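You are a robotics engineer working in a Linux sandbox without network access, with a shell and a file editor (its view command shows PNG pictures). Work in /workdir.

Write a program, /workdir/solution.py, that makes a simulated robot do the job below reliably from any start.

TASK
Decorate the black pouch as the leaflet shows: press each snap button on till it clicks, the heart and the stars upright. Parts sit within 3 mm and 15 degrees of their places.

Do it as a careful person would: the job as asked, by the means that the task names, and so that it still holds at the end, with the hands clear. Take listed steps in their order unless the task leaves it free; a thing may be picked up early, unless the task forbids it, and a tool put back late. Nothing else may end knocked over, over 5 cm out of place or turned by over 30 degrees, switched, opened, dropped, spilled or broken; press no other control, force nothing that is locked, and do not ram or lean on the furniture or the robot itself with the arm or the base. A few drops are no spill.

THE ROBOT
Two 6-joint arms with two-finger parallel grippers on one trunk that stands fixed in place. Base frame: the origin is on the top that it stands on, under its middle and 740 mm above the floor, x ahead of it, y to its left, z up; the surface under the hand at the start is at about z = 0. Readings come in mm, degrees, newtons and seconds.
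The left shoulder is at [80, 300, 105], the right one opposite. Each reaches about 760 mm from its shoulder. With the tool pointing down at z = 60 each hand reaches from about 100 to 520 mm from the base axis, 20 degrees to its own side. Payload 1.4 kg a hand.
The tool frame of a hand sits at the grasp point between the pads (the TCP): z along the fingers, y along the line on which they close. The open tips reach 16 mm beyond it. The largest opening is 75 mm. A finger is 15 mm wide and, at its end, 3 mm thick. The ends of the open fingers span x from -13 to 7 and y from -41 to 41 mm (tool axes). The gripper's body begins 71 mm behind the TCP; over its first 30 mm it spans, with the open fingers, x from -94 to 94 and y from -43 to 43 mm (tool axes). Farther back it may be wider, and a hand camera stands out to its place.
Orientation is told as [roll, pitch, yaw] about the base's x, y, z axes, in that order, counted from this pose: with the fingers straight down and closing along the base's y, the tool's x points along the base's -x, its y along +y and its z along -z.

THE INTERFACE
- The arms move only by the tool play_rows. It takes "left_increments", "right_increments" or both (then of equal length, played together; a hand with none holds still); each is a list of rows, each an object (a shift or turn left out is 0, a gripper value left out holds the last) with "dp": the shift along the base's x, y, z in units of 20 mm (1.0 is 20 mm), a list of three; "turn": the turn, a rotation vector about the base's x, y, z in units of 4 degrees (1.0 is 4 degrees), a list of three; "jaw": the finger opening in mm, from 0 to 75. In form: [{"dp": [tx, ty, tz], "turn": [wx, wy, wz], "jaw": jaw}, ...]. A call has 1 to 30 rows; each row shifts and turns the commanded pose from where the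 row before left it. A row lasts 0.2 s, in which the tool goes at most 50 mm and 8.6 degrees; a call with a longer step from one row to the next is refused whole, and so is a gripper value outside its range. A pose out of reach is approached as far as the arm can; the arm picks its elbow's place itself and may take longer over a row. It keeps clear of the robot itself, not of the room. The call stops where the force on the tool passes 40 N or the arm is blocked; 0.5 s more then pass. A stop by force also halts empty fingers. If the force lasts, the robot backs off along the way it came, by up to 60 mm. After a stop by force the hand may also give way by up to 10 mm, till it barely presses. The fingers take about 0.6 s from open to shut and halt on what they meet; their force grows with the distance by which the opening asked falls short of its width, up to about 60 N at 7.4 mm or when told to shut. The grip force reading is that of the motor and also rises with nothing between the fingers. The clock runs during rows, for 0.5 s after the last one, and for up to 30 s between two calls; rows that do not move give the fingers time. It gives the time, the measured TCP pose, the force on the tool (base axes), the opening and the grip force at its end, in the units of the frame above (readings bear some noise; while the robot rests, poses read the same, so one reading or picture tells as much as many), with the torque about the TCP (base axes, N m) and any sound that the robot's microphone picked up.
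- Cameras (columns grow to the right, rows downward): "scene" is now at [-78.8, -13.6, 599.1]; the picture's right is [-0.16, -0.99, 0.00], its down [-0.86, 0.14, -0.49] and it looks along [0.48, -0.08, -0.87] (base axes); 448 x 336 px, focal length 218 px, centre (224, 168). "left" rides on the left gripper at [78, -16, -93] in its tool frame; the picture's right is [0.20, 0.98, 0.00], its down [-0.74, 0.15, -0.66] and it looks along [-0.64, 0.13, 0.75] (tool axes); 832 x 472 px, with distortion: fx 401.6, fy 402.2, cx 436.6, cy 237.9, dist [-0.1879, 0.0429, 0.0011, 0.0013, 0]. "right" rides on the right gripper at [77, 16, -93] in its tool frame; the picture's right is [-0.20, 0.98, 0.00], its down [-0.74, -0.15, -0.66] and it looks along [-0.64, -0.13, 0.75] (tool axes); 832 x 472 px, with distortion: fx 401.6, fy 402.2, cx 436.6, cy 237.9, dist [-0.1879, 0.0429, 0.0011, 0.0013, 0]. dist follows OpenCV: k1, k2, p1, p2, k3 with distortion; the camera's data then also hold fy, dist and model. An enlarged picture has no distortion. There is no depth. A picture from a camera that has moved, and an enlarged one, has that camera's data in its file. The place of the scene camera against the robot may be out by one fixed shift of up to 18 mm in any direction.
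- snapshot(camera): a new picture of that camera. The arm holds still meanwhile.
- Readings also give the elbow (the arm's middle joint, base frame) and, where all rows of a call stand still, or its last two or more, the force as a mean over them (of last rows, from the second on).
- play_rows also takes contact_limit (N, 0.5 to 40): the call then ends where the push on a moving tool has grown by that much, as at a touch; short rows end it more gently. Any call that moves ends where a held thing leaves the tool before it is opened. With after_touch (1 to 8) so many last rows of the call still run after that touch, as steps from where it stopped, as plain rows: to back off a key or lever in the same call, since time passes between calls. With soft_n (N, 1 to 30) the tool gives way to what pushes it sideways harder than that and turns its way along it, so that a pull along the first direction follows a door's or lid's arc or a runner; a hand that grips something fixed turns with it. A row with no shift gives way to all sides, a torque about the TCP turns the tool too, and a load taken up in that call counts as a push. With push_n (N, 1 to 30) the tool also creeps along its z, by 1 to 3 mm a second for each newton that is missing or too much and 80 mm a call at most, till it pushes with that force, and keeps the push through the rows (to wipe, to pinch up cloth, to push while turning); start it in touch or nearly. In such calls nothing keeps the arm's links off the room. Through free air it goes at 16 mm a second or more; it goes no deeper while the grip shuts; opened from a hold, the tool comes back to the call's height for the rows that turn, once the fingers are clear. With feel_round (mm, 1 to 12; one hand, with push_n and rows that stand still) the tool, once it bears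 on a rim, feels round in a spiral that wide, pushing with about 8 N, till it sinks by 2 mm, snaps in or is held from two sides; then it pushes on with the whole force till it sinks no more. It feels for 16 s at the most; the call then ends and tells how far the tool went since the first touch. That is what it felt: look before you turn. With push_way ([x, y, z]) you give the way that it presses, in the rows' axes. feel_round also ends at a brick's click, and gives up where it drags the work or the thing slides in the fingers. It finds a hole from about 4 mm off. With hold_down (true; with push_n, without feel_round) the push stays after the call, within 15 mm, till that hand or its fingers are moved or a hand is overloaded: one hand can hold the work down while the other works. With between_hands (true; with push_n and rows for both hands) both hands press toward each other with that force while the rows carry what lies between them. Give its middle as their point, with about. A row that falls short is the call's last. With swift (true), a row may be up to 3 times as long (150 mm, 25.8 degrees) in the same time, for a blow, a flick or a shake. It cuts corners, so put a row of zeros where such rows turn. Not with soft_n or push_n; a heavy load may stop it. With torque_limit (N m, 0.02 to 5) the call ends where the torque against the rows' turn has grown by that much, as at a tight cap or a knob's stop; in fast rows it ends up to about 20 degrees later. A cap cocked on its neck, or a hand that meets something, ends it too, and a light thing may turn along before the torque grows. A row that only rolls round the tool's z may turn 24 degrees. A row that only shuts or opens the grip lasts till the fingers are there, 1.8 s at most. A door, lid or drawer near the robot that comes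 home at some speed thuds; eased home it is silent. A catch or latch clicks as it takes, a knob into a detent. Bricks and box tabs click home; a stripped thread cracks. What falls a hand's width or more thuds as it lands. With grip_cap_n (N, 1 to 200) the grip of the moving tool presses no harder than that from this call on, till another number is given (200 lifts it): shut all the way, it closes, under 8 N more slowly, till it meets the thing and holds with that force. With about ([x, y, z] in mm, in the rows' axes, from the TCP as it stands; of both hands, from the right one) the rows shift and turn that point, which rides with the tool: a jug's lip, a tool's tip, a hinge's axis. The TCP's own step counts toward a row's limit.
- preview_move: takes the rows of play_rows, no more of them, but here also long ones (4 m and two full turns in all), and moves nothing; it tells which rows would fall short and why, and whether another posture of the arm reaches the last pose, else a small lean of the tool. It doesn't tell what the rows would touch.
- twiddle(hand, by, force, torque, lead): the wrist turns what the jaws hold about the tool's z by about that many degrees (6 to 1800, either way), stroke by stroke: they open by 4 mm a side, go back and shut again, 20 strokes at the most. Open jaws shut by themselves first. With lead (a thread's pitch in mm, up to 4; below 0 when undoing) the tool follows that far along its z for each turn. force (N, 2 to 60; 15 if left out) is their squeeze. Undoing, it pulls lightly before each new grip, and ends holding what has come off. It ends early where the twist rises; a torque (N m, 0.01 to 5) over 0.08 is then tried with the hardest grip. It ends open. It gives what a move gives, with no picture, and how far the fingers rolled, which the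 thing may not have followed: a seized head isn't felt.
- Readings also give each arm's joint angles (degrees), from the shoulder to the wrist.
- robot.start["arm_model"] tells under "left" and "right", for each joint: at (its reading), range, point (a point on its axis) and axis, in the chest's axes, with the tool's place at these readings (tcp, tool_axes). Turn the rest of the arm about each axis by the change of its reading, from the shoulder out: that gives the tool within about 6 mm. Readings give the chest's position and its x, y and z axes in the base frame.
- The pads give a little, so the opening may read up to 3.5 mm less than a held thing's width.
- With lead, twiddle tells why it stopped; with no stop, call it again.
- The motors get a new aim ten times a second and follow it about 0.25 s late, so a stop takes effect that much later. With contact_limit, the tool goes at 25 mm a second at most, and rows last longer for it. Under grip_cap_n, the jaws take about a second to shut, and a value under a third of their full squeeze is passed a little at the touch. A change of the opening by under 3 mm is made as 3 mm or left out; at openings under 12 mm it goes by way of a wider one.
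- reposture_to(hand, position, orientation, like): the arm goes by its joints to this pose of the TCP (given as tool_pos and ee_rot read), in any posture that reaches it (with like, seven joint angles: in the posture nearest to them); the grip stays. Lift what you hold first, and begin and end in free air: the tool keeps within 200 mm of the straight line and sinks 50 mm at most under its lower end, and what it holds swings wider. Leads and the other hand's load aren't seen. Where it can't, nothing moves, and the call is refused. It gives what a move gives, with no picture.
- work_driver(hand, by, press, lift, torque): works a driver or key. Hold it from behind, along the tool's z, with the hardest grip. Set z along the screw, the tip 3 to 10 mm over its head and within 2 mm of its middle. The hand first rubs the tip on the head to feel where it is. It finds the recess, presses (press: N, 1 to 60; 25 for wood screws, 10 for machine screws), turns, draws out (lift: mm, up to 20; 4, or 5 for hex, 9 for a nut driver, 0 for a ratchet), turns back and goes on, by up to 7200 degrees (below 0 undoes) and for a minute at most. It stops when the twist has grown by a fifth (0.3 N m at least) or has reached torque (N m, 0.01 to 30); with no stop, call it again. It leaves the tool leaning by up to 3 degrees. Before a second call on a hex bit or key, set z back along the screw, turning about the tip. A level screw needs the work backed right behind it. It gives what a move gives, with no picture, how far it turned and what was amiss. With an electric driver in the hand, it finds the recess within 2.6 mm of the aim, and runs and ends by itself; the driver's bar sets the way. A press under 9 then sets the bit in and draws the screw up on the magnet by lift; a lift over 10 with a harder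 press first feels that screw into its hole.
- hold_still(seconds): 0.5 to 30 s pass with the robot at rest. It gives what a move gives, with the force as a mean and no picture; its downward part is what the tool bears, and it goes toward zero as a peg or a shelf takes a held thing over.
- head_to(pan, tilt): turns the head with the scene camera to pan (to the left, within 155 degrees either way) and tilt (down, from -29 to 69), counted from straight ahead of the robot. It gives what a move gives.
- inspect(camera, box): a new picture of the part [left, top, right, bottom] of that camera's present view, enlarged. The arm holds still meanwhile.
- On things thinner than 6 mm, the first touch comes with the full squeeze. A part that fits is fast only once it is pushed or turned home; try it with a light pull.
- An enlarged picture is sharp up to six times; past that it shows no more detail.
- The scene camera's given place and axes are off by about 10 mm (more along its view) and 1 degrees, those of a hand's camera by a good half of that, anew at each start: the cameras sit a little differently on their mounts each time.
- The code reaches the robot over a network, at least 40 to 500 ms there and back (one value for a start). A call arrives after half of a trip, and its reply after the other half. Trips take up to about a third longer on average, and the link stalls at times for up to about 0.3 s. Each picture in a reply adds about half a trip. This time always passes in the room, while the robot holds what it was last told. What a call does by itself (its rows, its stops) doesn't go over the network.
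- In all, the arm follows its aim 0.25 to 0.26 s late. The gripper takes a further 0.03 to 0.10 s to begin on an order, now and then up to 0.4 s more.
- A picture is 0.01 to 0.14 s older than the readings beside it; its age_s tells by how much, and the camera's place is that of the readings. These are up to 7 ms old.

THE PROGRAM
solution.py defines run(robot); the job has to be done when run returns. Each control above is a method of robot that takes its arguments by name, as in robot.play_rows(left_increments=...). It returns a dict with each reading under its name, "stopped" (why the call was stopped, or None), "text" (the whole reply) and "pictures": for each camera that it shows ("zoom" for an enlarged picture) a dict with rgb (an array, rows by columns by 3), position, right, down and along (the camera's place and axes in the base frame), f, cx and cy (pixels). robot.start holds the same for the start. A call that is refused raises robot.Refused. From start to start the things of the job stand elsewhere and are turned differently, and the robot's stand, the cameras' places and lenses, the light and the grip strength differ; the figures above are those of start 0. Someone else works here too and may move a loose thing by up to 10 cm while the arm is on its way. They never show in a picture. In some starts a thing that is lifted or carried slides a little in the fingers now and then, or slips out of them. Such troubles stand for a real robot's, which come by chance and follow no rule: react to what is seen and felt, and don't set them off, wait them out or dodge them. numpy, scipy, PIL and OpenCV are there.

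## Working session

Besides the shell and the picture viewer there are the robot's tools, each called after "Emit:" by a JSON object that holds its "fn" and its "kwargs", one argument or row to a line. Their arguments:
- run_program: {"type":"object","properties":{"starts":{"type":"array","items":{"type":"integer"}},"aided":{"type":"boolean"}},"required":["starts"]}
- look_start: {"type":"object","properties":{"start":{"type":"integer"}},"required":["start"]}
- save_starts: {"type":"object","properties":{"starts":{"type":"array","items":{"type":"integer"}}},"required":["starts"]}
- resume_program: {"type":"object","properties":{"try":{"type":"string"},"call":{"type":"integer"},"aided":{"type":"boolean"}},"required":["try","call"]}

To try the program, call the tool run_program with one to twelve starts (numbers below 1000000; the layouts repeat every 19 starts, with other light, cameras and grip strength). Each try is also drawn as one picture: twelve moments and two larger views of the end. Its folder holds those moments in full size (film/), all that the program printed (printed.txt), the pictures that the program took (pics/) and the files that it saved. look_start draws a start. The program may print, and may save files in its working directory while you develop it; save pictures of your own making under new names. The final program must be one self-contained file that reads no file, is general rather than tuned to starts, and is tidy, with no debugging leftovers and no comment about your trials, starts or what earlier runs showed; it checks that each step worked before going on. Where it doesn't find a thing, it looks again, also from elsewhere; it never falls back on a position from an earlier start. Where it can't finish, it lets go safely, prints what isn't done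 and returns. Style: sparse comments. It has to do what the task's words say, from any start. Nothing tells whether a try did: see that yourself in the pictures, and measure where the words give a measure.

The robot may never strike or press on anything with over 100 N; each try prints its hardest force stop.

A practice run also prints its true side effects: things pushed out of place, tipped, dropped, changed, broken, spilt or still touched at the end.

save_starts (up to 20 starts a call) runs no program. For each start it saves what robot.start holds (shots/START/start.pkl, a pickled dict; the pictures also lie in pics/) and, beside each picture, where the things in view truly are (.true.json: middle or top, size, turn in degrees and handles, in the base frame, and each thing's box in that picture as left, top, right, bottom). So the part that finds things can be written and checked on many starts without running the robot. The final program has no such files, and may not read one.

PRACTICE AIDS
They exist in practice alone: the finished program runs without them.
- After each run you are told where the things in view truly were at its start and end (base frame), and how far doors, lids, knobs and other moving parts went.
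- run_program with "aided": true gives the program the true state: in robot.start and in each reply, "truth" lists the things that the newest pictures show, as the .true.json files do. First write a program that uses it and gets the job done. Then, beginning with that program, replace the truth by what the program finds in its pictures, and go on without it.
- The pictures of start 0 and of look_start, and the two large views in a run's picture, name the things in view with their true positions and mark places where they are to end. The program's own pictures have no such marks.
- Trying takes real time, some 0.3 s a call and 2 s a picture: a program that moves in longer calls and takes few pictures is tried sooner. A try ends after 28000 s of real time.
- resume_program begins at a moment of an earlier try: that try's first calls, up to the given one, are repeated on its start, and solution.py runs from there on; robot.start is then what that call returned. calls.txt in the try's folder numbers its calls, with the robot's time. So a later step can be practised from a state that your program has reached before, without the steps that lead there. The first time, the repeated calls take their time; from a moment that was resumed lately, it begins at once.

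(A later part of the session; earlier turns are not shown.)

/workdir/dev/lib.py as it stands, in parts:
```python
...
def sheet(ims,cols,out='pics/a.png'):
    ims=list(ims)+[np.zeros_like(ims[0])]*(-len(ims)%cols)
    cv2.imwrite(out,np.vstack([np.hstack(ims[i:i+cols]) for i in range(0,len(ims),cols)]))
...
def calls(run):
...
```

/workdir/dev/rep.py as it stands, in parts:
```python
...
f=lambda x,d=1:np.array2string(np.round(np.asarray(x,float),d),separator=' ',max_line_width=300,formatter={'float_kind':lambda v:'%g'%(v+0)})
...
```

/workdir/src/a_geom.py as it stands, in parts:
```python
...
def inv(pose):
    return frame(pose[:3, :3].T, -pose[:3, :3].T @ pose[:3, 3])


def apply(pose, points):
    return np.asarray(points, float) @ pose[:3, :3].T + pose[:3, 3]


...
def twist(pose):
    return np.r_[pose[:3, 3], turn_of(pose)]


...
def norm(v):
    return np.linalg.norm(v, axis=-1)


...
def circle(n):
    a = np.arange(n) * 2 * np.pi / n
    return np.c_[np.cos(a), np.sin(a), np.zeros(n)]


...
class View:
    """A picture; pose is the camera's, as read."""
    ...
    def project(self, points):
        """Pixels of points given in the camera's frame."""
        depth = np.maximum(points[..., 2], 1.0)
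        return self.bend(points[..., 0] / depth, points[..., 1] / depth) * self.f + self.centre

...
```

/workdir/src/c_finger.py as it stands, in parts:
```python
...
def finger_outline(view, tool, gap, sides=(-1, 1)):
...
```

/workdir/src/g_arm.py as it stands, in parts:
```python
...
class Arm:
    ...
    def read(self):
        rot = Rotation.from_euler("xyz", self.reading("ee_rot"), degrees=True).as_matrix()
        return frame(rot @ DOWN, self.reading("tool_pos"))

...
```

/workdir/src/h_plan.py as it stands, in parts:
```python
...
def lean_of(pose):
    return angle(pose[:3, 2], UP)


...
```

```bash
cd /workdir; for f in dbg.py e12.py lib.py rep.py sum.py replay.py build.py show.py; do echo "## $f"; cat dev/$f; done
```

```text
## dbg.py


import pickle,time,traceback
np.set_printoptions(precision=2, suppress=True, linewidth=200)
LOG=[]
class Spy:
    def __init__(s,robot,replay=None,upto=0):
        s._r=robot; s.Refused=robot.Refused; s.n=0; s.old=[]; s.start=robot.start
        if replay:
            L=pickle.load(open(replay+'/log.pkl','rb')); s.start=L[0][2]; s.old=[e for e in L[1:] if not e[0].startswith('note')][:upto]
        s.truth=s.start.get('truth',[]); LOG.append(('start',{},s.start)); globals()['SPY']=s
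    def __getattr__(s,name):
        def f(**k):
            if s.n<len(s.old):
                assert s.old[s.n][0]==name,(s.n,name,s.old[s.n][0]); r=s.old[s.n][2]
            else:
                t=time.time()
                try: r=getattr(s._r,name)(**k)
                except s.Refused as e: s.n+=1; LOG.append((name,k,{'refused':str(e)})); raise
                r['wall']=(t,time.time()-t,time.process_time())
            s.n+=1; LOG.append((name,k,r))
            if r.get('truth'): s.truth=r['truth']
            return r
        return f
def note(tag,**k): LOG.append(('note:'+tag,k,{}))
def dump(): pickle.dump(LOG,open('log.pkl','wb'))
def extra(r): return [l for l in r['text'].split('\n') if not l.startswith(('left_','right_','left joints','right joints','time','chest','head'))]
## e12.py
TROUBLES=(Exception,)
_run=run
def run(robot):
    robot=Spy(robot)
    try: _run(robot)
    finally:
        dump(); print('setbacks',[(k['step'],k['text'][-70:]) for n,k,r in LOG if n=='note:setback'][:12])
## lib.py
import pickle,glob,sys,time,json
for f in sorted(glob.glob('src/[a-w]_*.py')): exec(open(f).read())
np.set_printoptions(precision=2, suppress=True, linewidth=200)
def read_pose(r,h): return frame(Rotation.from_euler('xyz',r[h+'_ee_rot'],degrees=True).as_matrix()@DOWN,r[h+'_tool_pos'])
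def notes(run,tag):
    L=pickle.load(open(run+'/log.pkl','rb')); pics=[]
    for n,k,r in L:
        if r.get('pictures') and n!='start': pics.append(list(r['pictures'].values())[0])
        if n=='note:'+tag: yield k,pics[-3:]
def overlay(v,pts,size=320,centre=None,half=None,text=''):
    px=v.project(pts); c=(px.max(0)+px.min(0))/2 if centre is None else centre; half=half or np.ptp(px,axis=0).max()*.65
    s=size/2/half; M=np.array([[s,0,size/2-s*c[0]],[0,s,size/2-s*c[1]]])
    im=cv2.warpAffine(v.rgb[...,::-1].astype(np.uint8),M,(size,size),flags=cv2.INTER_LINEAR)
    for a in px*s+M[:,2]: cv2.circle(im,tuple((a*16).round().astype(int).tolist()),14,(0,255,0) if 'star' in text or 'red' in text or 'heart' in text else (0,0,255),-1,cv2.LINE_AA,4)
    cv2.putText(im,text,(2,12),0,.42,(255,255,255),3); cv2.putText(im,text,(2,12),0,.42,(0,0,0),1); return im
def sheet(ims,cols,out='pics/a.png'):
    ims=list(ims)+[np.zeros_like(ims[0])]*(-len(ims)%cols)
    cv2.imwrite(out,np.vstack([np.hstack(ims[i:i+cols]) for i in range(0,len(ims),cols)]))
def truth_of(s):
    "all things known for a layout, from the saved starts and survey runs"
    out=[]
    def add(ts):
        for t in ts:
            if not any(o['name']==t['name'] and norm(np.array(o['centre'])-t['centre'])<8 for o in out): out.append(t)
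    for f in glob.glob(f'shots/{s%19}/pics/*.true.json'): add(json.load(open(f))['things'])
    for f in glob.glob(f'runs/01[789]_start{s%19}/log.pkl'):
        for n,k,r in pickle.load(open(f,'rb')): add(r.get('truth') or [])
    return out
def calls(run):
    "yield (n, name, args, reply, last picture)"
    L=pickle.load(open(run+'/log.pkl','rb')); n=0; pic=None
    for name,k,r in L[1:]:
        if not name.startswith('note'):
            n+=1
            if r.get('pictures'): pic=list(r['pictures'].values())[0]
        yield n,name,k,r,pic
## rep.py
exec(open('dev/lib.py').read())
L=pickle.load(open(sys.argv[1]+'/log.pkl','rb')); a,b=(int(sys.argv[2]),int(sys.argv[3])) if len(sys.argv)>2 else (0,9999); n=0; only=sys.argv[4].split(',') if len(sys.argv)>4 else None
f=lambda x,d=1:np.array2string(np.round(np.asarray(x,float),d),separator=' ',max_line_width=300,formatter={'float_kind':lambda v:'%g'%(v+0)})
truth=[]
for name,k,r in L[1:]:
    if not name.startswith('note'):
        n+=1; truth=r.get('truth') or truth
        if a<=n<=b and (r.get('stopped') or 'out of reach' in r.get('text','')): print(n,'STOP',r['stopped'])
        continue
    t=name[5:]
    if not a<=n<=b or (only and t not in only): continue
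    if t=='fingers': print(n,t,k['h'],round(k['share'],2))
    elif t=='pouch': print(n,t,k['h'][0],round(k['q'],1),f(twist(k['cam']@inv(k['pose']))))
    elif t=='measure': print(n,t,k['h'][0],k['kind'],round(k['q'],2),k['pose'] is not None and (f((k['cam']@k['pose'])[:3,3]),round(lean_of(k['cam']@k['pose']))))
    elif t=='grasp': print(n,t,k['h'][0],round(k['cost'],1),'tilt',round(angle(k['grasp'][:3,2],-UP)),'q',f(joints_for(k['h'],k['button']@k['grasp']),0))
    elif t=='fit': print(n,t,round(k['q'],2),'d',f((inv(k['fingers'][0])@k['pose']-inv(k['fingers'][0])@k['prior'])[:3,3]),f(turn_of(inv(k['fingers'][0])@k['pose']@inv(k['prior'])@k['fingers'][0])),'at',f(apply(inv(k['fingers'][0])@k['pose'],(0,0,7.5))),'gap',k['fingers'][1])
    elif t=='shut': print(n,t,f(k['miss']),k['gap'])
    elif t=='probe': print(n,t,k['kind'],k['snapped'],round(k['q'],1),f(twist(k['stud']),2),f(twist(k['now']),2))
    elif t=='aimed': print(n,t,f(twist(k['stud']),2),round(k['deeper'],1))
    elif t=='push': print(n,t,k['force'],f(twist(k['stud'])),f(k['F'],0),[l[:150] for l in k['text'].split('\n') if not l.startswith(('left','right','time','chest','head ','stops so'))])
    elif t=='log': print(n,k['text'])
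## sum.py
exec(open('dev/lib.py').read())
f=lambda x,d=1:np.array2string(np.round(np.asarray(x,float),d),separator=' ',max_line_width=300,formatter={'float_kind':lambda v:'%g'%(v+0)})
for run in sys.argv[1:]:
    print(run); line=''
    for n,name,k,r,pic in calls(run):
        if name=='note:grasp': print(line); line='%d %s %s c%.0f t%d'%(n,k['kind'][:4],k['h'][0],k['cost'],angle(k['grasp'][:3,2],-UP))
        if name=='note:shut': line+=' g%.1f'%k['gap']
        if name=='note:fit': fit=k
        if name=='note:aimed': line+=' |%d d%.1f g%.1f'%(n,k['deeper'],fit['fingers'][1])
        if name=='note:push': line+=' %.1f%s'%(k['stud'][2,3],'S' if 'snap' in k['text'] else '')
        if name=='note:probe':
            T=inv(k['eye']@inv(k['cam'])); S=frame(None,SOCKETS[k['step']]-3*UP); eye=k['cam'][:3,3]; ray=unit(S[:3,3]-eye); side=unit(np.cross(UP,ray)); up=np.cross(ray,side)
            p=k['cam']@fit['pose']; e=(p[:3,3]-S[:3,3]); line+=' now[ray,side,up] '+f([e@ray,e@side,e@up])+' q%.1f'%k['q']
            seat=inv(k['now']@inv(p)); e=(seat@k['stud'])[:3,3]-S[:3,3]; line+=' was '+f([e@ray,e@side,e@up])
    print(line)
## replay.py
"replay a run offline with its own solution.py; on the n-th call or a Setback matching text, drop into a snippet"
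import sys,pickle
run,snippet=sys.argv[1],sys.argv[2]
src=open(run+'/solution.py').read()
G={'__name__':'x'}; exec(compile(src,run+'/solution.py','exec'),G)
L=[e for e in pickle.load(open(run+'/log.pkl','rb')) if not e[0].startswith('note')]
class Done(BaseException): pass
class Fake:
    Refused=type('Refused',(Exception,),{}); start=L[0][2]; n=0
    def __getattr__(s,name):
        def f(**k):
            Fake.n+=1
            if Fake.n>=len(L) or Fake.n==G.get('STOP_AT'): hook(); raise Done()
            assert L[Fake.n][0]==name,(Fake.n,name,L[Fake.n][0])
            if 'refused' in L[Fake.n][2]: raise Fake.Refused(L[Fake.n][2]['refused'])
            return dict(L[Fake.n][2])
        return f
def hook():
    f=sys._getframe(1); st={}
    while f:
        st.setdefault(f.f_code.co_name,f.f_locals); f=f.f_back
    print(Fake.n,list(st)); G['st']=st; exec(open(snippet).read() if snippet.endswith('.py') else snippet,G)
G['dump']=lambda:None
when=sys.argv[3]
if when.isdigit(): G['STOP_AT']=int(when)
else:
    def init(s,*a):
        Exception.__init__(s,*a)
        if when in str(a[0]) and Fake.n>=int(sys.argv[4] if len(sys.argv)>4 else 0): hook(); raise Done()
    G['Setback'].__init__=init
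try: G['run'](Fake())
except Done: pass
## build.py
"python dev/build.py [experiment]  ->  solution.py; without an experiment the notes are stripped"
import glob,sys,re,ast,builtins,symtable
s=''.join(open(f).read() for f in sorted(glob.glob('src/[a-w]_*.py')))
if len(sys.argv)>1: s+=open('dev/dbg.py').read()+open('dev/%s.py'%sys.argv[1]).read()
else: s=''.join(l for l in s.splitlines(True) if not l.lstrip().startswith('note('))
open('solution.py','w').write(s)
G={}; exec(compile(s,'solution.py','exec'),G)
def walk(t):
    for y in t.get_symbols():
        if y.is_global() and y.is_referenced() and y.get_name() not in G and not hasattr(builtins,y.get_name()): print('undefined',y.get_name(),'in',t.get_name())
    for c in t.get_children(): walk(c)
walk(symtable.symtable(s,'s','exec'))
T=ast.parse(s); defined={n.name for n in ast.walk(T) if isinstance(n,ast.FunctionDef)}|{n.attr for n in ast.walk(T) if isinstance(n,ast.Attribute) and isinstance(n.ctx,ast.Store)}
for n in ast.walk(T):
    if isinstance(n,ast.Attribute) and isinstance(n.value,ast.Name) and n.value.id in('self','arm','other','view','room') and n.attr not in defined|{'SIZE','likeness','place'}: print('attr?',n.attr,n.lineno)
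if len(sys.argv)==1:
    for name in sorted(defined|{k for k in G if k.isupper()}):
        if len(re.findall(r'\b%s\b'%name,s))<2 and name not in('run',): print('unused',name)
print(len(s.splitlines()),'lines')
## show.py
exec(open('dev/lib.py').read())
ns=[int(a) for a in sys.argv[2].split(',')]; size=int(sys.argv[3]) if len(sys.argv)>3 else 260; ims=[]
for n,name,k,r,pic in calls(sys.argv[1]):
    if n in ns and name in('note:fit','note:measure'):
        v=View(pic); pose=k['pose']
        if pose is None: ims.append(cv2.resize(v.rgb[:,179:653,::-1].astype(np.uint8),(size,size))); continue
        pts,_=SHAPES[k['kind']].outline(v,pose); c=v.project(apply(pose,(0,0,8)))
        ims.append(overlay(v,apply(pose,pts),size,c,24*v.f[0]/pose[2,3],text='%d %s %.2f'%(n,k['kind'],k['q'])))
sheet(ims,min(len(ims),1400//size))
```

```bash
cd /workdir; python - <<'E'
s=open('dev/rep.py').read()
a=s.index("    elif t=='probe'")
s=s[:a]+'''    elif t=='aimed': print(n,t,f(k['miss'][:3,3],2))
    elif t=='attempt': print(n,t,round(k['deeper'],1))
    elif t=='push': print(n,t,k['force'],round(k['z'],1),f(k['F'],0),'SNAP' if 'snap' in k['text'] else '')
    elif t=='touch': print(n,t,f(twist(k['stud'])),round(k['deeper'],1))
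    elif t=='relay': print(n,t,k['kind'],k['h'][0],'cost',round(k['cost'],1),'lean',round(k['lean']),'->',round(lean_of(k['button'])),f(k['button'][:3,3],0))
    elif t=='setback': print(n,t,k['step'],k['text'][-200:])
    elif t=='snapped': print(n,t,k['step'])
    elif t=='confirm': print(n,t,k['kind'],k['button'] is not None and f(twist(inv(k['seat'])@k['button'])))
    elif t=='seat': print(n,t,{a:(round(b,1) if isinstance(b,float) else b) for a,b in k.items()})
'''
open('dev/rep.py','w').write(s)
E
python dev/rep.py runs/021_start6 0 60; python dev/rep.py runs/021_start7 0 260 | cut -c1-170
```

```text
17 fingers left 0.98
19 pouch l 10.4 [339.7 95.9 1.7 -0.3 1.9 -92.8]
21 pouch l 9.7 [336.4 88.8 -0.3 -0.1 0.4 -93.3]
23 pouch l 8.9 [335.9 88.9 0.3 -0.1 -0.3 -93.7]
27 fingers right 0.54
29 fingers right 0.54
31 fingers right 0.54
33 fingers right 0.55
35 fingers right 0.48
37 fingers right 0.54
37 setback 0 the right camera doesn't show the fingertips clearly
41 measure l heart 0.0 False
50 fingers right 0.55
52 fingers right 0.54
54 fingers right 0.54
56 fingers right 0.54
58 fingers right 0.5
60 fingers right 0.54
60 setback 0 the right camera doesn't show the fingertips clearly
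17 fingers left 0.98
19 pouch l 9.1 [287.4 168.7 0.2 -4.1 4 -85.7]
21 pouch l 10.5 [304.2 147 0.7 -1.7 1.3 -86.5]
23 pouch l 9.8 [301.8 147.9 -0.1 0 0.2 -88.7]
26 fingers right 1.0
28 pouch r 10.6 [290.4 174.7 8.6 2.1 3.2 -89.2]
30 pouch r 10.0 [304.2 148.3 0.5 0.4 0.3 -90.4]
32 pouch r 12.1 [300.6 148.9 0.7 0 0.3 -91.4]
35 measure r heart 0.94 ('[469.5 -157.4 -3.5]', 17)
35 grasp r 38.0 tilt 0 q [19 28 93 42 -1 3]
39 fit 0.94 d [0.6 0.7 -2.4] [-1.5 -0.4 -0.2] at [-4.6 -0.3 34.8] gap 40.0
42 fit 0.96 d [0.2 -1.6 0] [0.1 0.7 0.5] at [-4.6 -1.2 18.6] gap 40.0
44 shut [-0.3 -1.2 -0.4] 0.0
46 setback 0 the fingers didn't shut on the heart button
51 measure r heart 0.93 ('[470.1 -155.4 -2.1]', 17)
51 grasp r 34.7 tilt 0 q [6 33 91 53 16 -101]
55 fit 0.9 d [2.3 -1.4 0.6] [-0.6 -1 -0.8] at [8.7 -1.9 34.8] gap 40.7
60 fit 0.96 d [-0.1 0.3 -0.7] [0.3 1.7 0.1] at [6.2 0.4 15.7] gap 40.7
62 shut [-0.8 0.4 -0.7] 26.1
64 fit 0.95 d [-1.3 1 0.2] [-4.9 -2.9 -2] at [5.4 -0.1 16.6] gap 26.1
64 relay heart r cost -0.7 lean 5 -> 0 [120 10 0]
67 fit 0.94 d [0.7 -0.1 -0.7] [1.1 1.3 0.6] at [5.9 -0.1 15.9] gap 26.1
79 measure r heart 0.91 ('[123.6 9.4 0.3]', 16)
79 grasp l 4.4 tilt 9 q [-64 16 112 54 -7 65]
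85 measure l heart 0.93 ('[126.9 5.1 1.5]', 16)
85 grasp l 2.2 tilt 9 q [-64 17 111 55 -6 68]
89 fit 0.91 d [-0.6 -0.9 -0.9] [1.3 1.2 0.9] at [5 -1.6 29.1] gap 40.0
94 fit 0.93 d [0.1 -0.1 -0.3] [-0.3 0.5 -0.2] at [6 0 11.4] gap 40.0
99 shut [-0.5 -0.1 -0.5] 26.2
101 fit 0.98 d [0.8 -1.3 -0.8] [3.2 -0.1 0.3] at [7.3 0.1 11.9] gap 26.2
106 pouch l 10.0 [302.8 145.7 -0.3 -0.1 -0.1 -89.8]
107 fit 0.98 d [-0.3 0.2 0.3] [-0.5 -0.1 0.1] at [7.1 0.1 12.2] gap 26.2
107 attempt 0.0
111 aimed [1.07 0.24 -0.58]
112 push 14 -3.9 [1 1 13] SNAP
113 snapped 0
116 pouch l 10.3 [302.4 145.5 0 -0.2 0 -90.6]
117 fit 0.87 d [-0.3 0 0.5] [0.4 -1.7 -1.1] at [3.7 -0.4 22.7] gap 34.2
117 confirm heart [-0.1 0.4 -0.4 1.8 -0.5 0.9]
121 measure l star 0.46 ('[409 92 -5.2]', 1)
124 measure l star 0.71 ('[274.2 273.7 19.7]', 88)
124 grasp l 55.9 tilt 60 q [23 16 121 69 -21 72]
128 fit 0.74 d [-0.2 -8.8 -0.1] [7.5 -1 4.5] at [-1.3 -8.4 34.1] gap 39.5
132 fit 0.7 d [-1.6 1.1 2.8] [2.2 -4.9 -0.2] at [-3 1.7 17.8] gap 39.5
135 fit 0.71 d [-1.8 -0.6 2.6] [3.2 -5.1 2] at [-3.2 -0.1 17.6] gap 39.5
141 fit 0.59 d [-4.1 -0.9 4.5] [6.9 -5 5.1] at [-5.2 -1.6 18.8] gap 39.5
141 setback 1 the star button isn't where it was
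146 measure l star 0.88 ('[275.4 273.3 17.6]', 91)
146 grasp l 48.4 tilt 60 q [9 -9 134 56 -31 -96]
149 fit 0.77 d [4.5 3.8 4.3] [-0.8 0.5 -1.6] at [8.3 4.2 39.7] gap 39.5
153 fit 0.62 d [0.3 0.1 -0.4] [-0.1 0.9 -0.3] at [3.7 0 14.4] gap 39.5
154 shut [0.3 -0.1 -0.8] 25.5
156 fit 1.0 d [-0.8 -0.2 -0.4] [1.4 -0.7 0.5] at [3 -0.1 14.1] gap 25.5
156 relay star l cost 10.5 lean 60 -> 19 [122 82 1]
159 fit 1.0 d [0 0.4 0.1] [-1.6 0.4 -1.4] at [3 0.1 14.2] gap 25.4
165 STOP stopped in row 2 (left hand): the force on the tool passed its limit at 45 N (the readings are from after the stop); the commanded pose is now the measured one
165 setback 1 the left arm stopped: stopped in row 2 (left hand): the force on the tool passed its limit at 45 N (the readings are from after the stop); the commanded pos
168 relay star l cost 11.2 lean 59 -> 18 [188 -27 1]
171 fit 1.0 d [0.2 0.3 -0.1] [-1 0.5 -1.2] at [3.1 0.2 14] gap 25.4
183 measure l star 0.91 ('[188.9 -24.6 -1.1]', 2)
183 grasp l 0.6 tilt 0 q [-72 25 97 56 -2 -41]
187 fit 1.0 d [-1 0.9 1] [0.4 1.7 -0.1] at [-4.5 1.1 32.7] gap 40.4
193 fit 1.0 d [0.7 0 0] [-0.1 0.3 -0.3] at [-2.4 -0.7 12.3] gap 40.4
196 shut [0.9 -0.7 -0.4] 25.4
198 fit 1.0 d [-0.1 0.2 0.1] [-1.5 -0.1 -1.3] at [-2.3 0.1 12.4] gap 25.4
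202 pouch l 9.7 [301.6 147.2 0.1 0 0.3 -90.7]
203 fit 1.0 d [0.1 -0.2 -0.2] [1 0 0.7] at [-2.2 0.1 12.2] gap 25.4
203 attempt 0.0
210 aimed [0.64 -0.29 -0.75]
211 push 14 -4.3 [1 -1 13] 
212 push 24 -4.6 [2 -1 24] 
214 pouch l 8.4 [301.9 146.7 0 0 0.1 -91]
215 fit 0.94 d [0.2 -0.3 -0.4] [1.1 0.2 0.6] at [-2 -0.1 11.8] gap 25.4
215 touch [-1.2 2.8 0 -0.1 0.9 -1.5] -4.1
219 pouch l 9.6 [301.9 147.1 0.1 0 0.2 -91.1]
220 fit 1.0 d [-0.2 0.2 0.2] [-0.7 -0.2 -0.4] at [-2.1 0.1 11.9] gap 25.4
220 attempt -4.1
224 aimed [0.91 0.28 -0.22]
225 push 14 -0.9 [0 0 14] 
226 push 24 -1.4 [2 -2 23] 
228 pouch l 8.2 [302 146.4 -0.4 0 0.1 -91]
229 fit 0.92 d [0 -0.3 -0.1] [1.3 0.3 0.5] at [-2.2 0 11.8] gap 25.4
229 touch [0.3 1.1 0 0.1 1.1 -0.6] -4.3
233 pouch l 9.6 [301.5 146.9 0 0 0.1 -91.1]
234 fit 1.0 d [0 0.3 0] [-1.3 -0.3 -0.7] at [-2.1 0.1 11.8] gap 25.4
234 attempt -4.3
241 aimed [1.3 -0.36 -0.31]
242 push 14 -0.6 [2 0 14] 
243 push 30 -5.4 [0 0 27] 
245 pouch l 8.2 [302.1 146.5 -0.3 -0.1 0 -91]
246 fit 0.92 d [0.2 -0.4 -3.8] [1.7 0.4 0.9] at [-2 -0.1 8] gap 25.4
246 touch [-0.6 1.2 0 0.2 1.3 -1.1] -4.0
249 pouch l 9.8 [301.5 146.8 -0.1 -0.1 0.2 -91.2]
250 fit 1.0 d [-0.2 0.3 0.2] [-1.6 -0.3 -0.9] at [-2.2 0 8.3] gap 25.4
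250 relay star l cost -2.7 lean 1 -> 0 [155 10 0]
253 fit 1.0 d [-0.2 0.1 0.4] [-0.1 0.1 -0.1] at [-2.4 0.1 8.6] gap 25.4
```

```bash
cd /workdir; cat > dev/t30.py <<'E'
exec(open('dev/lib.py').read())
ims=[]
for n,name,k,r,pic in calls(sys.argv[1]):
    if name=='note:fingers' and n in map(int,sys.argv[2].split(',')):
        v=View(pic); im=v.rgb[...,::-1].astype(np.uint8).copy()
        pts,_=finger_outline(v,k['tool'],75)
        for p in v.project(apply(k['tool'],pts)): cv2.circle(im,tuple(p.round().astype(int).tolist()),2,(0,0,255),-1)
        ims.append(im); print(twist(k['tool']))
sheet(ims,2)
E
python dev/t30.py runs/021_start6 17,27; python dev/rep.py runs/021_start7 250 900 | cut -c1-170 | grep -v " fit \| pouch "
```

```text
[ -4.37  -4.95 113.53  33.89  27.43 -75.2 ]
[ -0.67  -3.21 133.68  29.    36.41 -96.8 ]
250 relay star l cost -2.7 lean 1 -> 0 [155 10 0]
265 measure l star 0.91 ('[155.1 12.5 -2.3]', 3)
265 grasp l 2.1 tilt 0 q [-69 19 107 53 2 28]
284 shut [0.2 -1.4 -0.5] 25.4
291 attempt 0.0
294 aimed [0.45 -0.6 -1.73]
295 push 14 -3.4 [2 -2 14] 
296 push 24 -4.1 [0 -3 23] 
299 touch [-1 1 0 -0.9 0 0.1] -4.0
304 attempt -4.0
314 aimed [1.17 -0.65 -0.92]
315 push 14 -0.3 [1 -1 14] 
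316 push 24 -0.6 [1 -3 23] 
319 touch [-0.6 0.6 0 1.3 -0.2 1] -4.0
324 attempt -4.0
330 aimed [-0.02 -0.38 -1.15]
331 push 14 -0.1 [3 -2 13] 
332 push 30 -4.1 [-1 -3 26] 
335 touch [0.7 -0.8 0 2.8 -0.5 0.5] -3.9
339 relay star l cost -2.2 lean 4 -> 0 [155 10 0]
354 measure l star 0.9 ('[154.2 12.1 -0.9]', 1)
354 grasp l 0.3 tilt 0 q [-73 20 105 54 0 -4]
366 shut [0.1 0.4 0.5] 25.4
373 attempt 0.0
376 aimed [0.4 0.35 -1.64]
377 push 14 -4.2 [2 -1 12] 
378 push 24 -4.6 [3 1 23] 
381 touch [-1.2 0.8 0 -0.3 0.3 -1.7] -4.2
386 attempt -4.2
391 aimed [0.93 -1.37 -1.19]
392 push 14 -0.6 [2 0 14] 
393 push 24 -1.0 [1 1 24] 
396 touch [-1.7 0 0 -0.1 0.2 0.6] -4.1
400 attempt -4.1
406 aimed [0.41 1.07 -1.31]
407 push 14 -0.5 [3 0 14] 
408 push 30 -4.5 [0 1 27] 
411 touch [0.2 0.1 0 -0.7 0.4 -0.6] -4.3
416 relay star l cost -2.1 lean 1 -> 0 [155 10 0]
431 measure l star 0.88 ('[153.6 15.5 1.2]', 1)
431 grasp l 0.8 tilt 0 q [-80 14 113 52 0 -61]
442 shut [-0.1 0.6 0.5] 25.4
449 attempt 0.0
452 aimed [0.44 0.59 -1.05]
453 push 14 -3.7 [2 -1 12] 
454 push 24 -4.1 [1 1 22] 
457 touch [1.3 -0.9 0 1.2 0.5 -1.2] -4.3
462 attempt -4.3
467 aimed [0.17 -0.58 -1.74]
468 push 14 -0.5 [0 0 14] 
469 push 24 -0.9 [1 -1 24] 
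472 touch [-0.2 0.7 0 0.9 0.2 0.3] -4.3
477 attempt -4.3
482 aimed [0.62 -0.46 -0.1]
483 push 14 -0.4 [1 0 14] 
484 push 30 -4.4 [1 1 27] 
487 touch [0.7 0.4 0 0.5 -0.1 0.4] -4.2
492 relay star l cost -2.2 lean 0 -> 0 [155 10 0]
507 measure l star 0.9 ('[153.1 14.5 0.6]', 2)
507 grasp l 0.9 tilt 0 q [-63 13 115 51 0 65]
520 shut [-0.2 -0.5 0.4] 25.4
527 attempt 0.0
530 aimed [0.23 0.07 -2.68]
531 push 14 -4.0 [2 0 13] 
532 push 24 -4.4 [2 1 24] 
535 touch [-2.2 1.6 0 -0.5 0.1 -0.2] -4.0
540 attempt -4.0
546 aimed [0.34 -0.7 -0.83]
547 push 14 -0.8 [4 0 14] 
548 push 24 -1.1 [2 1 22] 
551 touch [-1.2 0.1 0 -0.6 0.2 0.8] -4.2
555 attempt -4.2
560 aimed [0.71 0.09 -0.56]
561 push 14 -0.2 [2 -1 14] 
562 push 30 -3.8 [0 1 26] 
565 touch [-0.6 0.3 0 -0.5 0.3 0.6] -4.2
570 attempt -4.2
576 aimed [0.48 0.81 -0.64]
577 push 14 -0.8 [2 0 13] 
578 push 30 -3.1 [3 1 27] 
581 touch [-0.6 -0.8 0 -0.3 0.2 -0.9] -4.0
586 relay star l cost -2.2 lean 2 -> 0 [155 10 0]
601 measure l star 0.91 ('[154.6 11.3 -0.9]', 2)
601 grasp l 2.1 tilt 0 q [-64 8 121 49 0 99]
615 shut [-1.2 0.8 0.8] 25.4
622 attempt 0.0
623 aimed [0.31 -0.03 -1.01]
624 push 14 -4.1 [2 0 14] 
625 push 24 -4.5 [2 -1 23] 
628 touch [-3.2 0.8 0 -1.4 0.4 -1.1] -4.0
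633 attempt -4.0
635 aimed [-0.06 0.23 -2.17]
636 push 14 -0.6 [0 -1 14] 
637 push 24 -1.0 [2 -2 23] 
640 touch [-0.2 0.3 0 -1.1 0.4 -1.2] -4.2
645 attempt -4.2
648 aimed [-0.5 0.19 -1.48]
649 push 14 -0.2 [1 0 15] 
650 push 30 -5.7 [1 0 27] 
653 touch [0.5 -0.4 0 -0.8 0 0.3] -4.1
657 relay star l cost -2.8 lean 1 -> 0 [155 10 0]
668 setback 1 the star button doesn't go on
670 setback 1 the star button doesn't go on
670 setback 1 the star button doesn't go on
670 setback 1 the star button doesn't go on
670 setback 1 the star button doesn't go on
670 setback 1 the star button doesn't go on
670 setback 1 the star button doesn't go on
670 setback 1 the star button doesn't go on
670 setback 1 the star button doesn't go on
670 setback 1 the star button doesn't go on
```

View /workdir/pics/a.png

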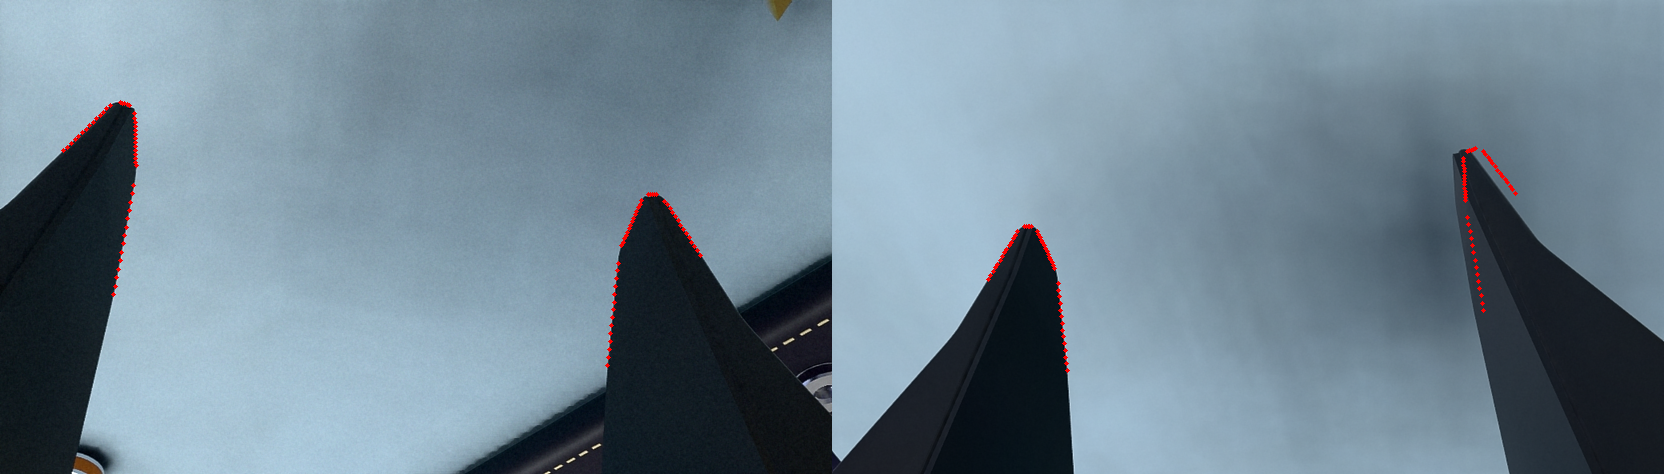

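```bash
cd /workdir; python dev/show.py runs/021_start7 124,128,146,149,156,183,187,198,215,265 280
```

```text
(no output)
```

View /workdir/pics/a.png

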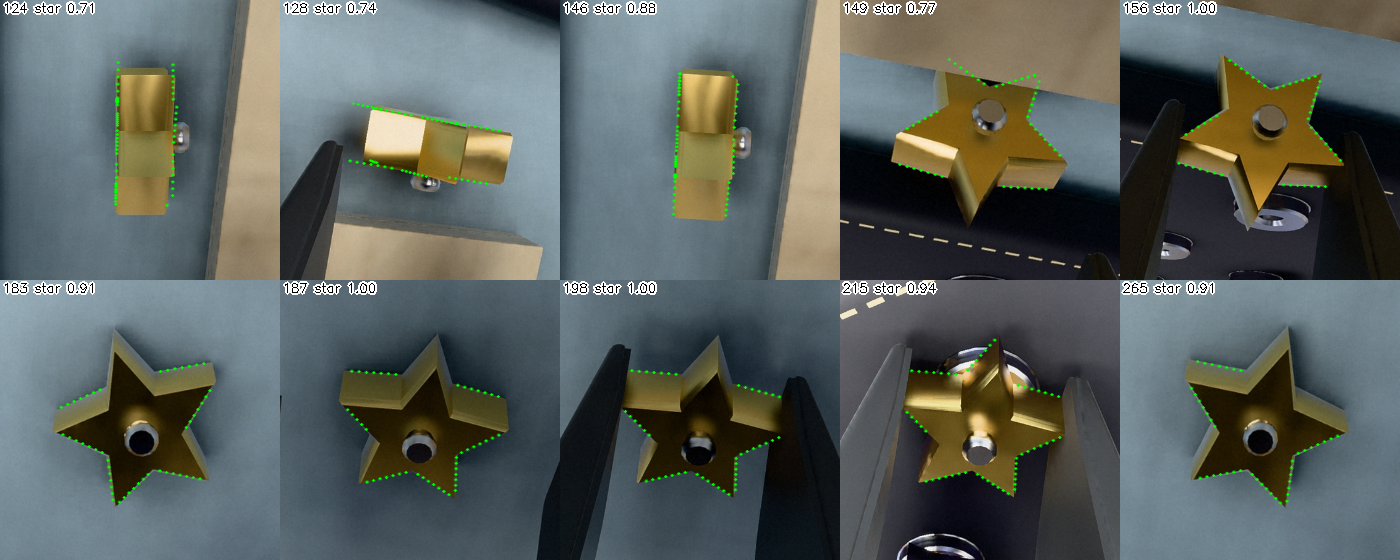

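```bash
cd /workdir; cat > dev/cl.py <<'E'
exec(open('dev/lib.py').read())
a,b=int(sys.argv[2]),int(sys.argv[3])
f=lambda x,d=1:np.array2string(np.round(np.asarray(x,float),d),separator=' ',max_line_width=300,formatter={'float_kind':lambda v:'%g'%(v+0)})
for n,name,k,r,pic in calls(sys.argv[1]):
    if a<=n<=b and name=='play_rows' and 'refused' not in r:
        h='left' if 'left_increments' in k else 'right'; rows=k[h+'_increments']
        print(n,h[0],len(rows),'d',f(sum(np.array(x.get('dp',[0,0,0])) for x in rows)*20),'pos',f(r[h+'_tool_pos']),f(r[h+'_ee_rot'],0),'F',f(r[h+'_wrist_force'],0),'g',r[h+'_finger_gap'],{a:b for a,b in k.items() if 'incr' not in a} or '',(r['stopped'] or '')[:60],r.get('heard') or '', 'SHORT' if 'out of reach' in r['text'] else '')
    elif a<=n<=b and not name.startswith('note'): print(n,name,r.get('refused',''))
E
python dev/cl.py runs/021_start7 154 180; ls runs/021_start7 runs/021_start7/film | head -40
```

```text
154 l 2 d [0 0 0] pos [271 293.9 27] [-6 -33 -77] F [0 0 1] g 25.5    
155 l 3 d [0.2 0 13.9] pos [270.6 294.7 39.2] [-6 -33 -76] F [-2 -2 0] g 25.5    
156 inspect 
157 l 6 d [0.3 0.1 25.7] pos [269.2 293.1 63.9] [-6 -33 -76] F [0 0 -1] g 25.5    
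158 l 29 d [-135.9 -188 7.5] pos [135.5 108 73.1] [10 44 64] F [0 0 0] g 25.4    
159 inspect 
160 l 7 d [-2.6 -2.7 -43.4] pos [132.9 104.2 29.8] [10 44 64] F [0 1 1] g 25.4    
161 l 2 d [0 1.1 -5.5] pos [133.9 104 30.6] [10 44 65] F [0 4 8] g 25.4    
162 l 2 d [-1 1.3 -6.3] pos [134.4 104.5 30.9] [10 44 65] F [-3 4 19] g 25.4    
163 l 2 d [-1.5 0.8 -6.6] pos [133.6 104.3 29.8] [10 45 65] F [-1 10 24] g 25.4    
164 l 2 d [-0.7 1 -5.5] pos [133.8 104.3 29.6] [10 45 65] F [-3 10 32] g 25.4    
165 l 2 d [-0.9 1 -5.3] pos [131.7 104.4 33.9] [11 45 66] F [0 0 1] g 25.4  stopped in row 2 (left hand): the force on the tool passed i  
166 l 2 d [0 0 0] pos [134 103.2 32.9] [10 45 65] F [0 0 2] g 25.4    
167 l 3 d [8.2 9.7 15.5] pos [140.8 115.1 44.8] [10 45 66] F [0 -1 -1] g 25.4    
168 l 6 d [0.3 -0.1 27.6] pos [140.8 115.7 70.6] [10 45 66] F [0 0 -1] g 25.4    
169 l 30 d [56.1 -92.2 -7.7] pos [198.4 22.5 64.7] [10 34 -124] F [0 6 -1] g 25.4    
170 l 3 d [-3.5 -20.3 -0.7] pos [194 2.9 62.7] [9 37 -132] F [0 2 -1] g 25.4    
171 inspect 
172 l 7 d [-1.2 0.4 -39.3] pos [193.3 2.1 26.5] [-4 41 -142] F [-1 2 0] g 25.4    
173 l 2 d [-0.5 1.2 -8.5] pos [193.3 1.9 26.9] [-5 42 -142] F [0 4 3] g 25.4    
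174 l 2 d [-0.5 1.4 -8.9] pos [193 1.9 26.6] [-5 42 -142] F [-1 -2 8] g 25.4    
175 l 2 d [-0.2 1.4 -8.6] pos [192.4 2.1 26.1] [-5 42 -142] F [-2 1 10] g 25.4    
176 l 2 d [0.4 1.2 -8.1] pos [192.2 1.8 24.9] [-4 42 -141] F [-2 -1 15] g 25.4    
177 l 2 d [0.6 1.5 -6.9] pos [192 1.7 24.1] [-4 41 -141] F [-2 0 17] g 25.4    
178 l 2 d [0 0 0] pos [190.3 4.4 25.4] [-5 42 -142] F [-4 2 18] g 34.0    
179 l 3 d [0 -0.2 19.9] pos [190.6 5.2 27.2] [-5 42 -142] F [-4 1 9] g 34.1    
180 l 7 d [0.5 0.1 35.3] pos [192.4 9.5 36.9] [7 37 -133] F [0 -2 0] g 34.4    
runs/021_start7:
calls.txt
film
film.png
log.pkl
pics
printed.txt
solution.py

runs/021_start7/film:
00_0s.png
01_26s.png
02_81s.png
03_119s.png
04_167s.png
05_268s.png
06_386s.png
07_586s.png
08_688s.png
09_805s.png
10_993s.png
11_1109s.png
```

```bash
cd /workdir; cat > dev/sum.py <<'E'
exec(open('dev/lib.py').read())
f=lambda x,d=1:np.array2string(np.round(np.asarray(x,float),d),separator=' ',max_line_width=300,formatter={'float_kind':lambda v:'%g'%(v+0)})
for run in sys.argv[1:]:
    print(run,end=''); line=''
    for n,name,k,r,pic in calls(run):
        if name=='note:grasp': line+=' [%d %s %s c%.0f]'%(n,k['kind'][:3],k['h'][0],k['cost']) if k['cost']>12 else ' [%s%s]'%(k['kind'][:3],k['h'][0].upper())
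        if name=='note:attempt' and k['deeper']: line+=' d%.1f'%k['deeper']
        if name=='note:push': line+=' %.1f%s'%(k['z'],'S' if 'snap' in k['text'] else '')
        if name=='note:relay': line+=' RELAY'
        if name=='note:measure' and k['q']<.8: line+=' m%.2f'%k['q']
        if name=='note:fit' and k['q']<.75: line+=' f%d:%.2f'%(n,k['q'])
        if name=='note:pouch' and k['q']<5: line+=' p%d:%.1f'%(n,k['q'])
        if name=='note:setback': line+=' !!%d %s!!'%(n,k['text'][-45:])
        if name=='note:confirm':
            o=None if k['button'] is None else twist(inv(k['seat'])@k['button'])
            if o is None or norm(o[:2])>1.5: line+=' CONF'+('None' if o is None else f(o))
    print(line)
E
python dev/sum.py runs/021_start{1,2,3,4,10,17}
cat > dev/t31.py <<'E'
exec(open('dev/lib.py').read())
F=[]
for run in glob.glob('runs/021_*'):
    for n,name,k,r,pic in calls(run):
        if name=='play_rows' and 'refused' not in r and 'push_n' not in k:
            h='left' if 'left_increments' in k else 'right'
            F.append((r[h+'_wrist_force'][2],norm(np.array(r[h+'_wrist_force'])),run,n))
z=np.array([f[0] for f in F]); print(np.percentile(z,[.1,1,50,99,99.9]),len(z)); print([(f[0],f[2][-2:],f[3]) for f in sorted(F)[::-1][:25]])
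E
python dev/t31.py
```

```text
runs/021_start1 [heaL] [heaL] -4.1S [staL] -4.3S [staR] p131:4.5 p134:4.5 f135:0.73 0.1S p154:4.6 [redL] [redL] -4.3 -5.2 d-1.7 -3.8S [oraR] p233:4.0 p238:3.7 p246:3.7 p253:3.6 p260:3.5 !!263 e button doesn't come to rest over its socket!! p267:3.4 p274:3.9 -3.4S p284:4.4 [yelL] [yelL] -5.6S [greL] -2.5 -6.0S [teaL] -4.5S [bluR] -3.0S [purL] p460:4.3 p463:4.6 -3.6S
runs/021_start2 [25 hea l c25] RELAY [heaL] -3.8S CONF[-0.2 1.6 -1.3 2.1 -0.4 -1] [staL] -4.1S [staL] -4.6S [redL] -4.9S [oraL] [oraL] -6.4S [yelL] -4.7S [greL] -5.7S [teaL] p355:4.8 -3.6S [bluL] -4.2S [purL] -5.1S
runs/021_start3 [36 hea r c18] -4.4S m0.43 [staR] -4.7S [staL] -4.4S [redL] -5.3S [oraR] -2.9S [yelL] -4.6 -5.6 d-0.7 -5.5S [greL] -5.4S [teaL] -4.4S [bluR] -3.4S [purL] [purL] -4.0S
runs/021_start4 [heaL] -3.9S CONF[-0.1 1.8 -0.9 1.6 -0.2 -0.5] [staL] -4.3S m0.45 [staL] -4.3S [redL] -4.9S [oraL] -5.0S [yelL] -5.0S [greL] [greL] -5.7S [teaL] -3.9S [bluL] -4.2S [purL] -5.6S
runs/021_start10 [26 hea r c41] RELAY [67 hea r c22] [heaR] -6.8S [staR] -5.1S m0.41 [staL] -5.5S [redL] -5.9S [oraR] [oraR] RELAY [oraR] -4.8S [yelL] -4.8S [greR] -4.7S [teaR] -2.6S [bluR] -3.5S [purL] -4.7S
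runs/021_start17 [heaR] -5.7S [staL] -4.4S [staR] -5.1S [redL] -4.4S [oraR] -5.2S [yelR] -4.1S [greR] -6.6S [teaR] -3.9S [bluR] -4.3S [purR] [purR] !!368 the right arm fell short of a pose!! [purR] [purR] !!380 the right arm fell short of a pose!! [purR] [purR] !!415 the right arm fell short of a pose!! -3.3 -9.3S
[-2.84 -2.    0.1   7.5  18.6 ] 2304
[(31.7, 't7', 164), (24.3, 't7', 163), (18.9, 't7', 162), (17.9, 't7', 178), (16.9, 't7', 177), (15.7, 't2', 51), (15.1, 't7', 176), (14.1, 't2', 50), (11.8, 't2', 52), (11.6, 't2', 49), (10.1, 't7', 175), (9.5, '10', 52), (9.2, 't7', 179), (9.2, 't7', 259), (9.2, '10', 51), (8.8, '10', 50), (8.7, 't7', 501), (8.7, 't2', 48), (8.5, 't7', 161), (8.2, 't7', 260), (8.2, 't7', 502), (7.7, 't7', 174), (7.6, 't7', 426), (7.5, 't7', 424), (7.4, 't7', 666)]
```

```bash
cd /workdir; cat dev/pv.py; python dev/pv.py 021_start1:131,238,267,460; python dev/rep.py runs/021_start1 225 285 | cut -c1-150
```

```text
exec(open('dev/lib.py').read())
def pouch_overlay(v,pose,seated,text='',gamma=.6):
    im=(255*(v.rgb[...,::-1]/255)**gamma).astype(np.uint8).copy()
    pts=np.r_[(SOCKETS[:,None]+circle(24)*RIM).reshape(-1,3),SEAM[::3]]; loc=apply(inv(pose),pts); px=v.project(loc)
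    for a in px[(loc[:,2]>20)&(norm(loc[:,:2])<1.5*loc[:,2])]: cv2.circle(im,tuple((a*16).round().astype(int).tolist()),12,(0,0,255),-1,cv2.LINE_AA,4)
    cv2.putText(im,text,(2,14),0,.5,(0,255,255),1); return im
if __name__=='__main__':
    ims=[]
    for a in sys.argv[1:]:
        run,ns=a.split(':'); ns=[int(x) for x in ns.split(',')]
        for n,name,k,r,pic in calls('runs/'+run):
            if name=='note:pouch' and n in ns: ims.append(pouch_overlay(View(pic),k['pose'],k['seated'],'%s %d q%.1f %s'%(run,n,k['q'],k['shares'].round(1))))
    sheet(ims,2)
225 shut [0.2 -0.1 0] 18.5
227 fit 0.97 d [0.1 0.6 -1.1] [-1.4 -0.2 -0.5] at [1.2 0.1 12.1] gap 18.5
233 pouch r 4.0 [336.8 137.1 -0.3 0.3 0.7 -177.5]
234 fit 0.97 d [0.1 0.2 -0.2] [-0.6 0.1 -0.2] at [1.3 0.2 11.9] gap 18.5
238 pouch r 3.7 [337.3 136.7 0 0.2 0.7 -177.3]
241 pouch r 10.1 [336 136.3 -0.7 -0.4 -0.1 -177.6]
246 pouch r 3.7 [337.1 136.8 0.2 0.3 0.7 -177]
249 pouch r 10.3 [336 136.7 0.4 0 0.1 -177.3]
253 pouch r 3.6 [336.8 136.9 0 0.2 0.8 -177]
256 pouch r 9.8 [336.3 136.6 -0.4 -0.1 0 -177.3]
260 pouch r 3.5 [336.9 137 0.1 0.1 0.8 -177]
263 pouch r 9.8 [336.1 136.6 -0.1 -0.1 0.1 -177.3]
263 setback 4 the orange button doesn't come to rest over its socket
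267 pouch r 3.4 [336.7 136.9 -0.4 -0.1 0.8 -176.9]
270 pouch r 10.1 [335.6 137.1 -0.2 -0.1 0 -177.2]
274 pouch r 3.9 [336.6 137.2 0.1 0.2 0.7 -177]
275 fit 1.0 d [-0.1 -0.2 0] [1 -0.2 0.3] at [1.3 0.2 11.9] gap 18.5
275 attempt 0.0
279 aimed [1.26 -0.32 -3.57]
280 push 14 -3.4 [0 4 8] SNAP
281 snapped 4
284 pouch r 4.4 [333.7 138.6 -0.4 0.2 0.5 -176.5]
285 fit 1.0 d [0.9 0 -1.3] [1.4 -0.3 0.5] at [0.2 -1.9 13.3] gap 27.4
285 confirm orange [-0.4 0 1.6 -1.5 -0.3 0]
```

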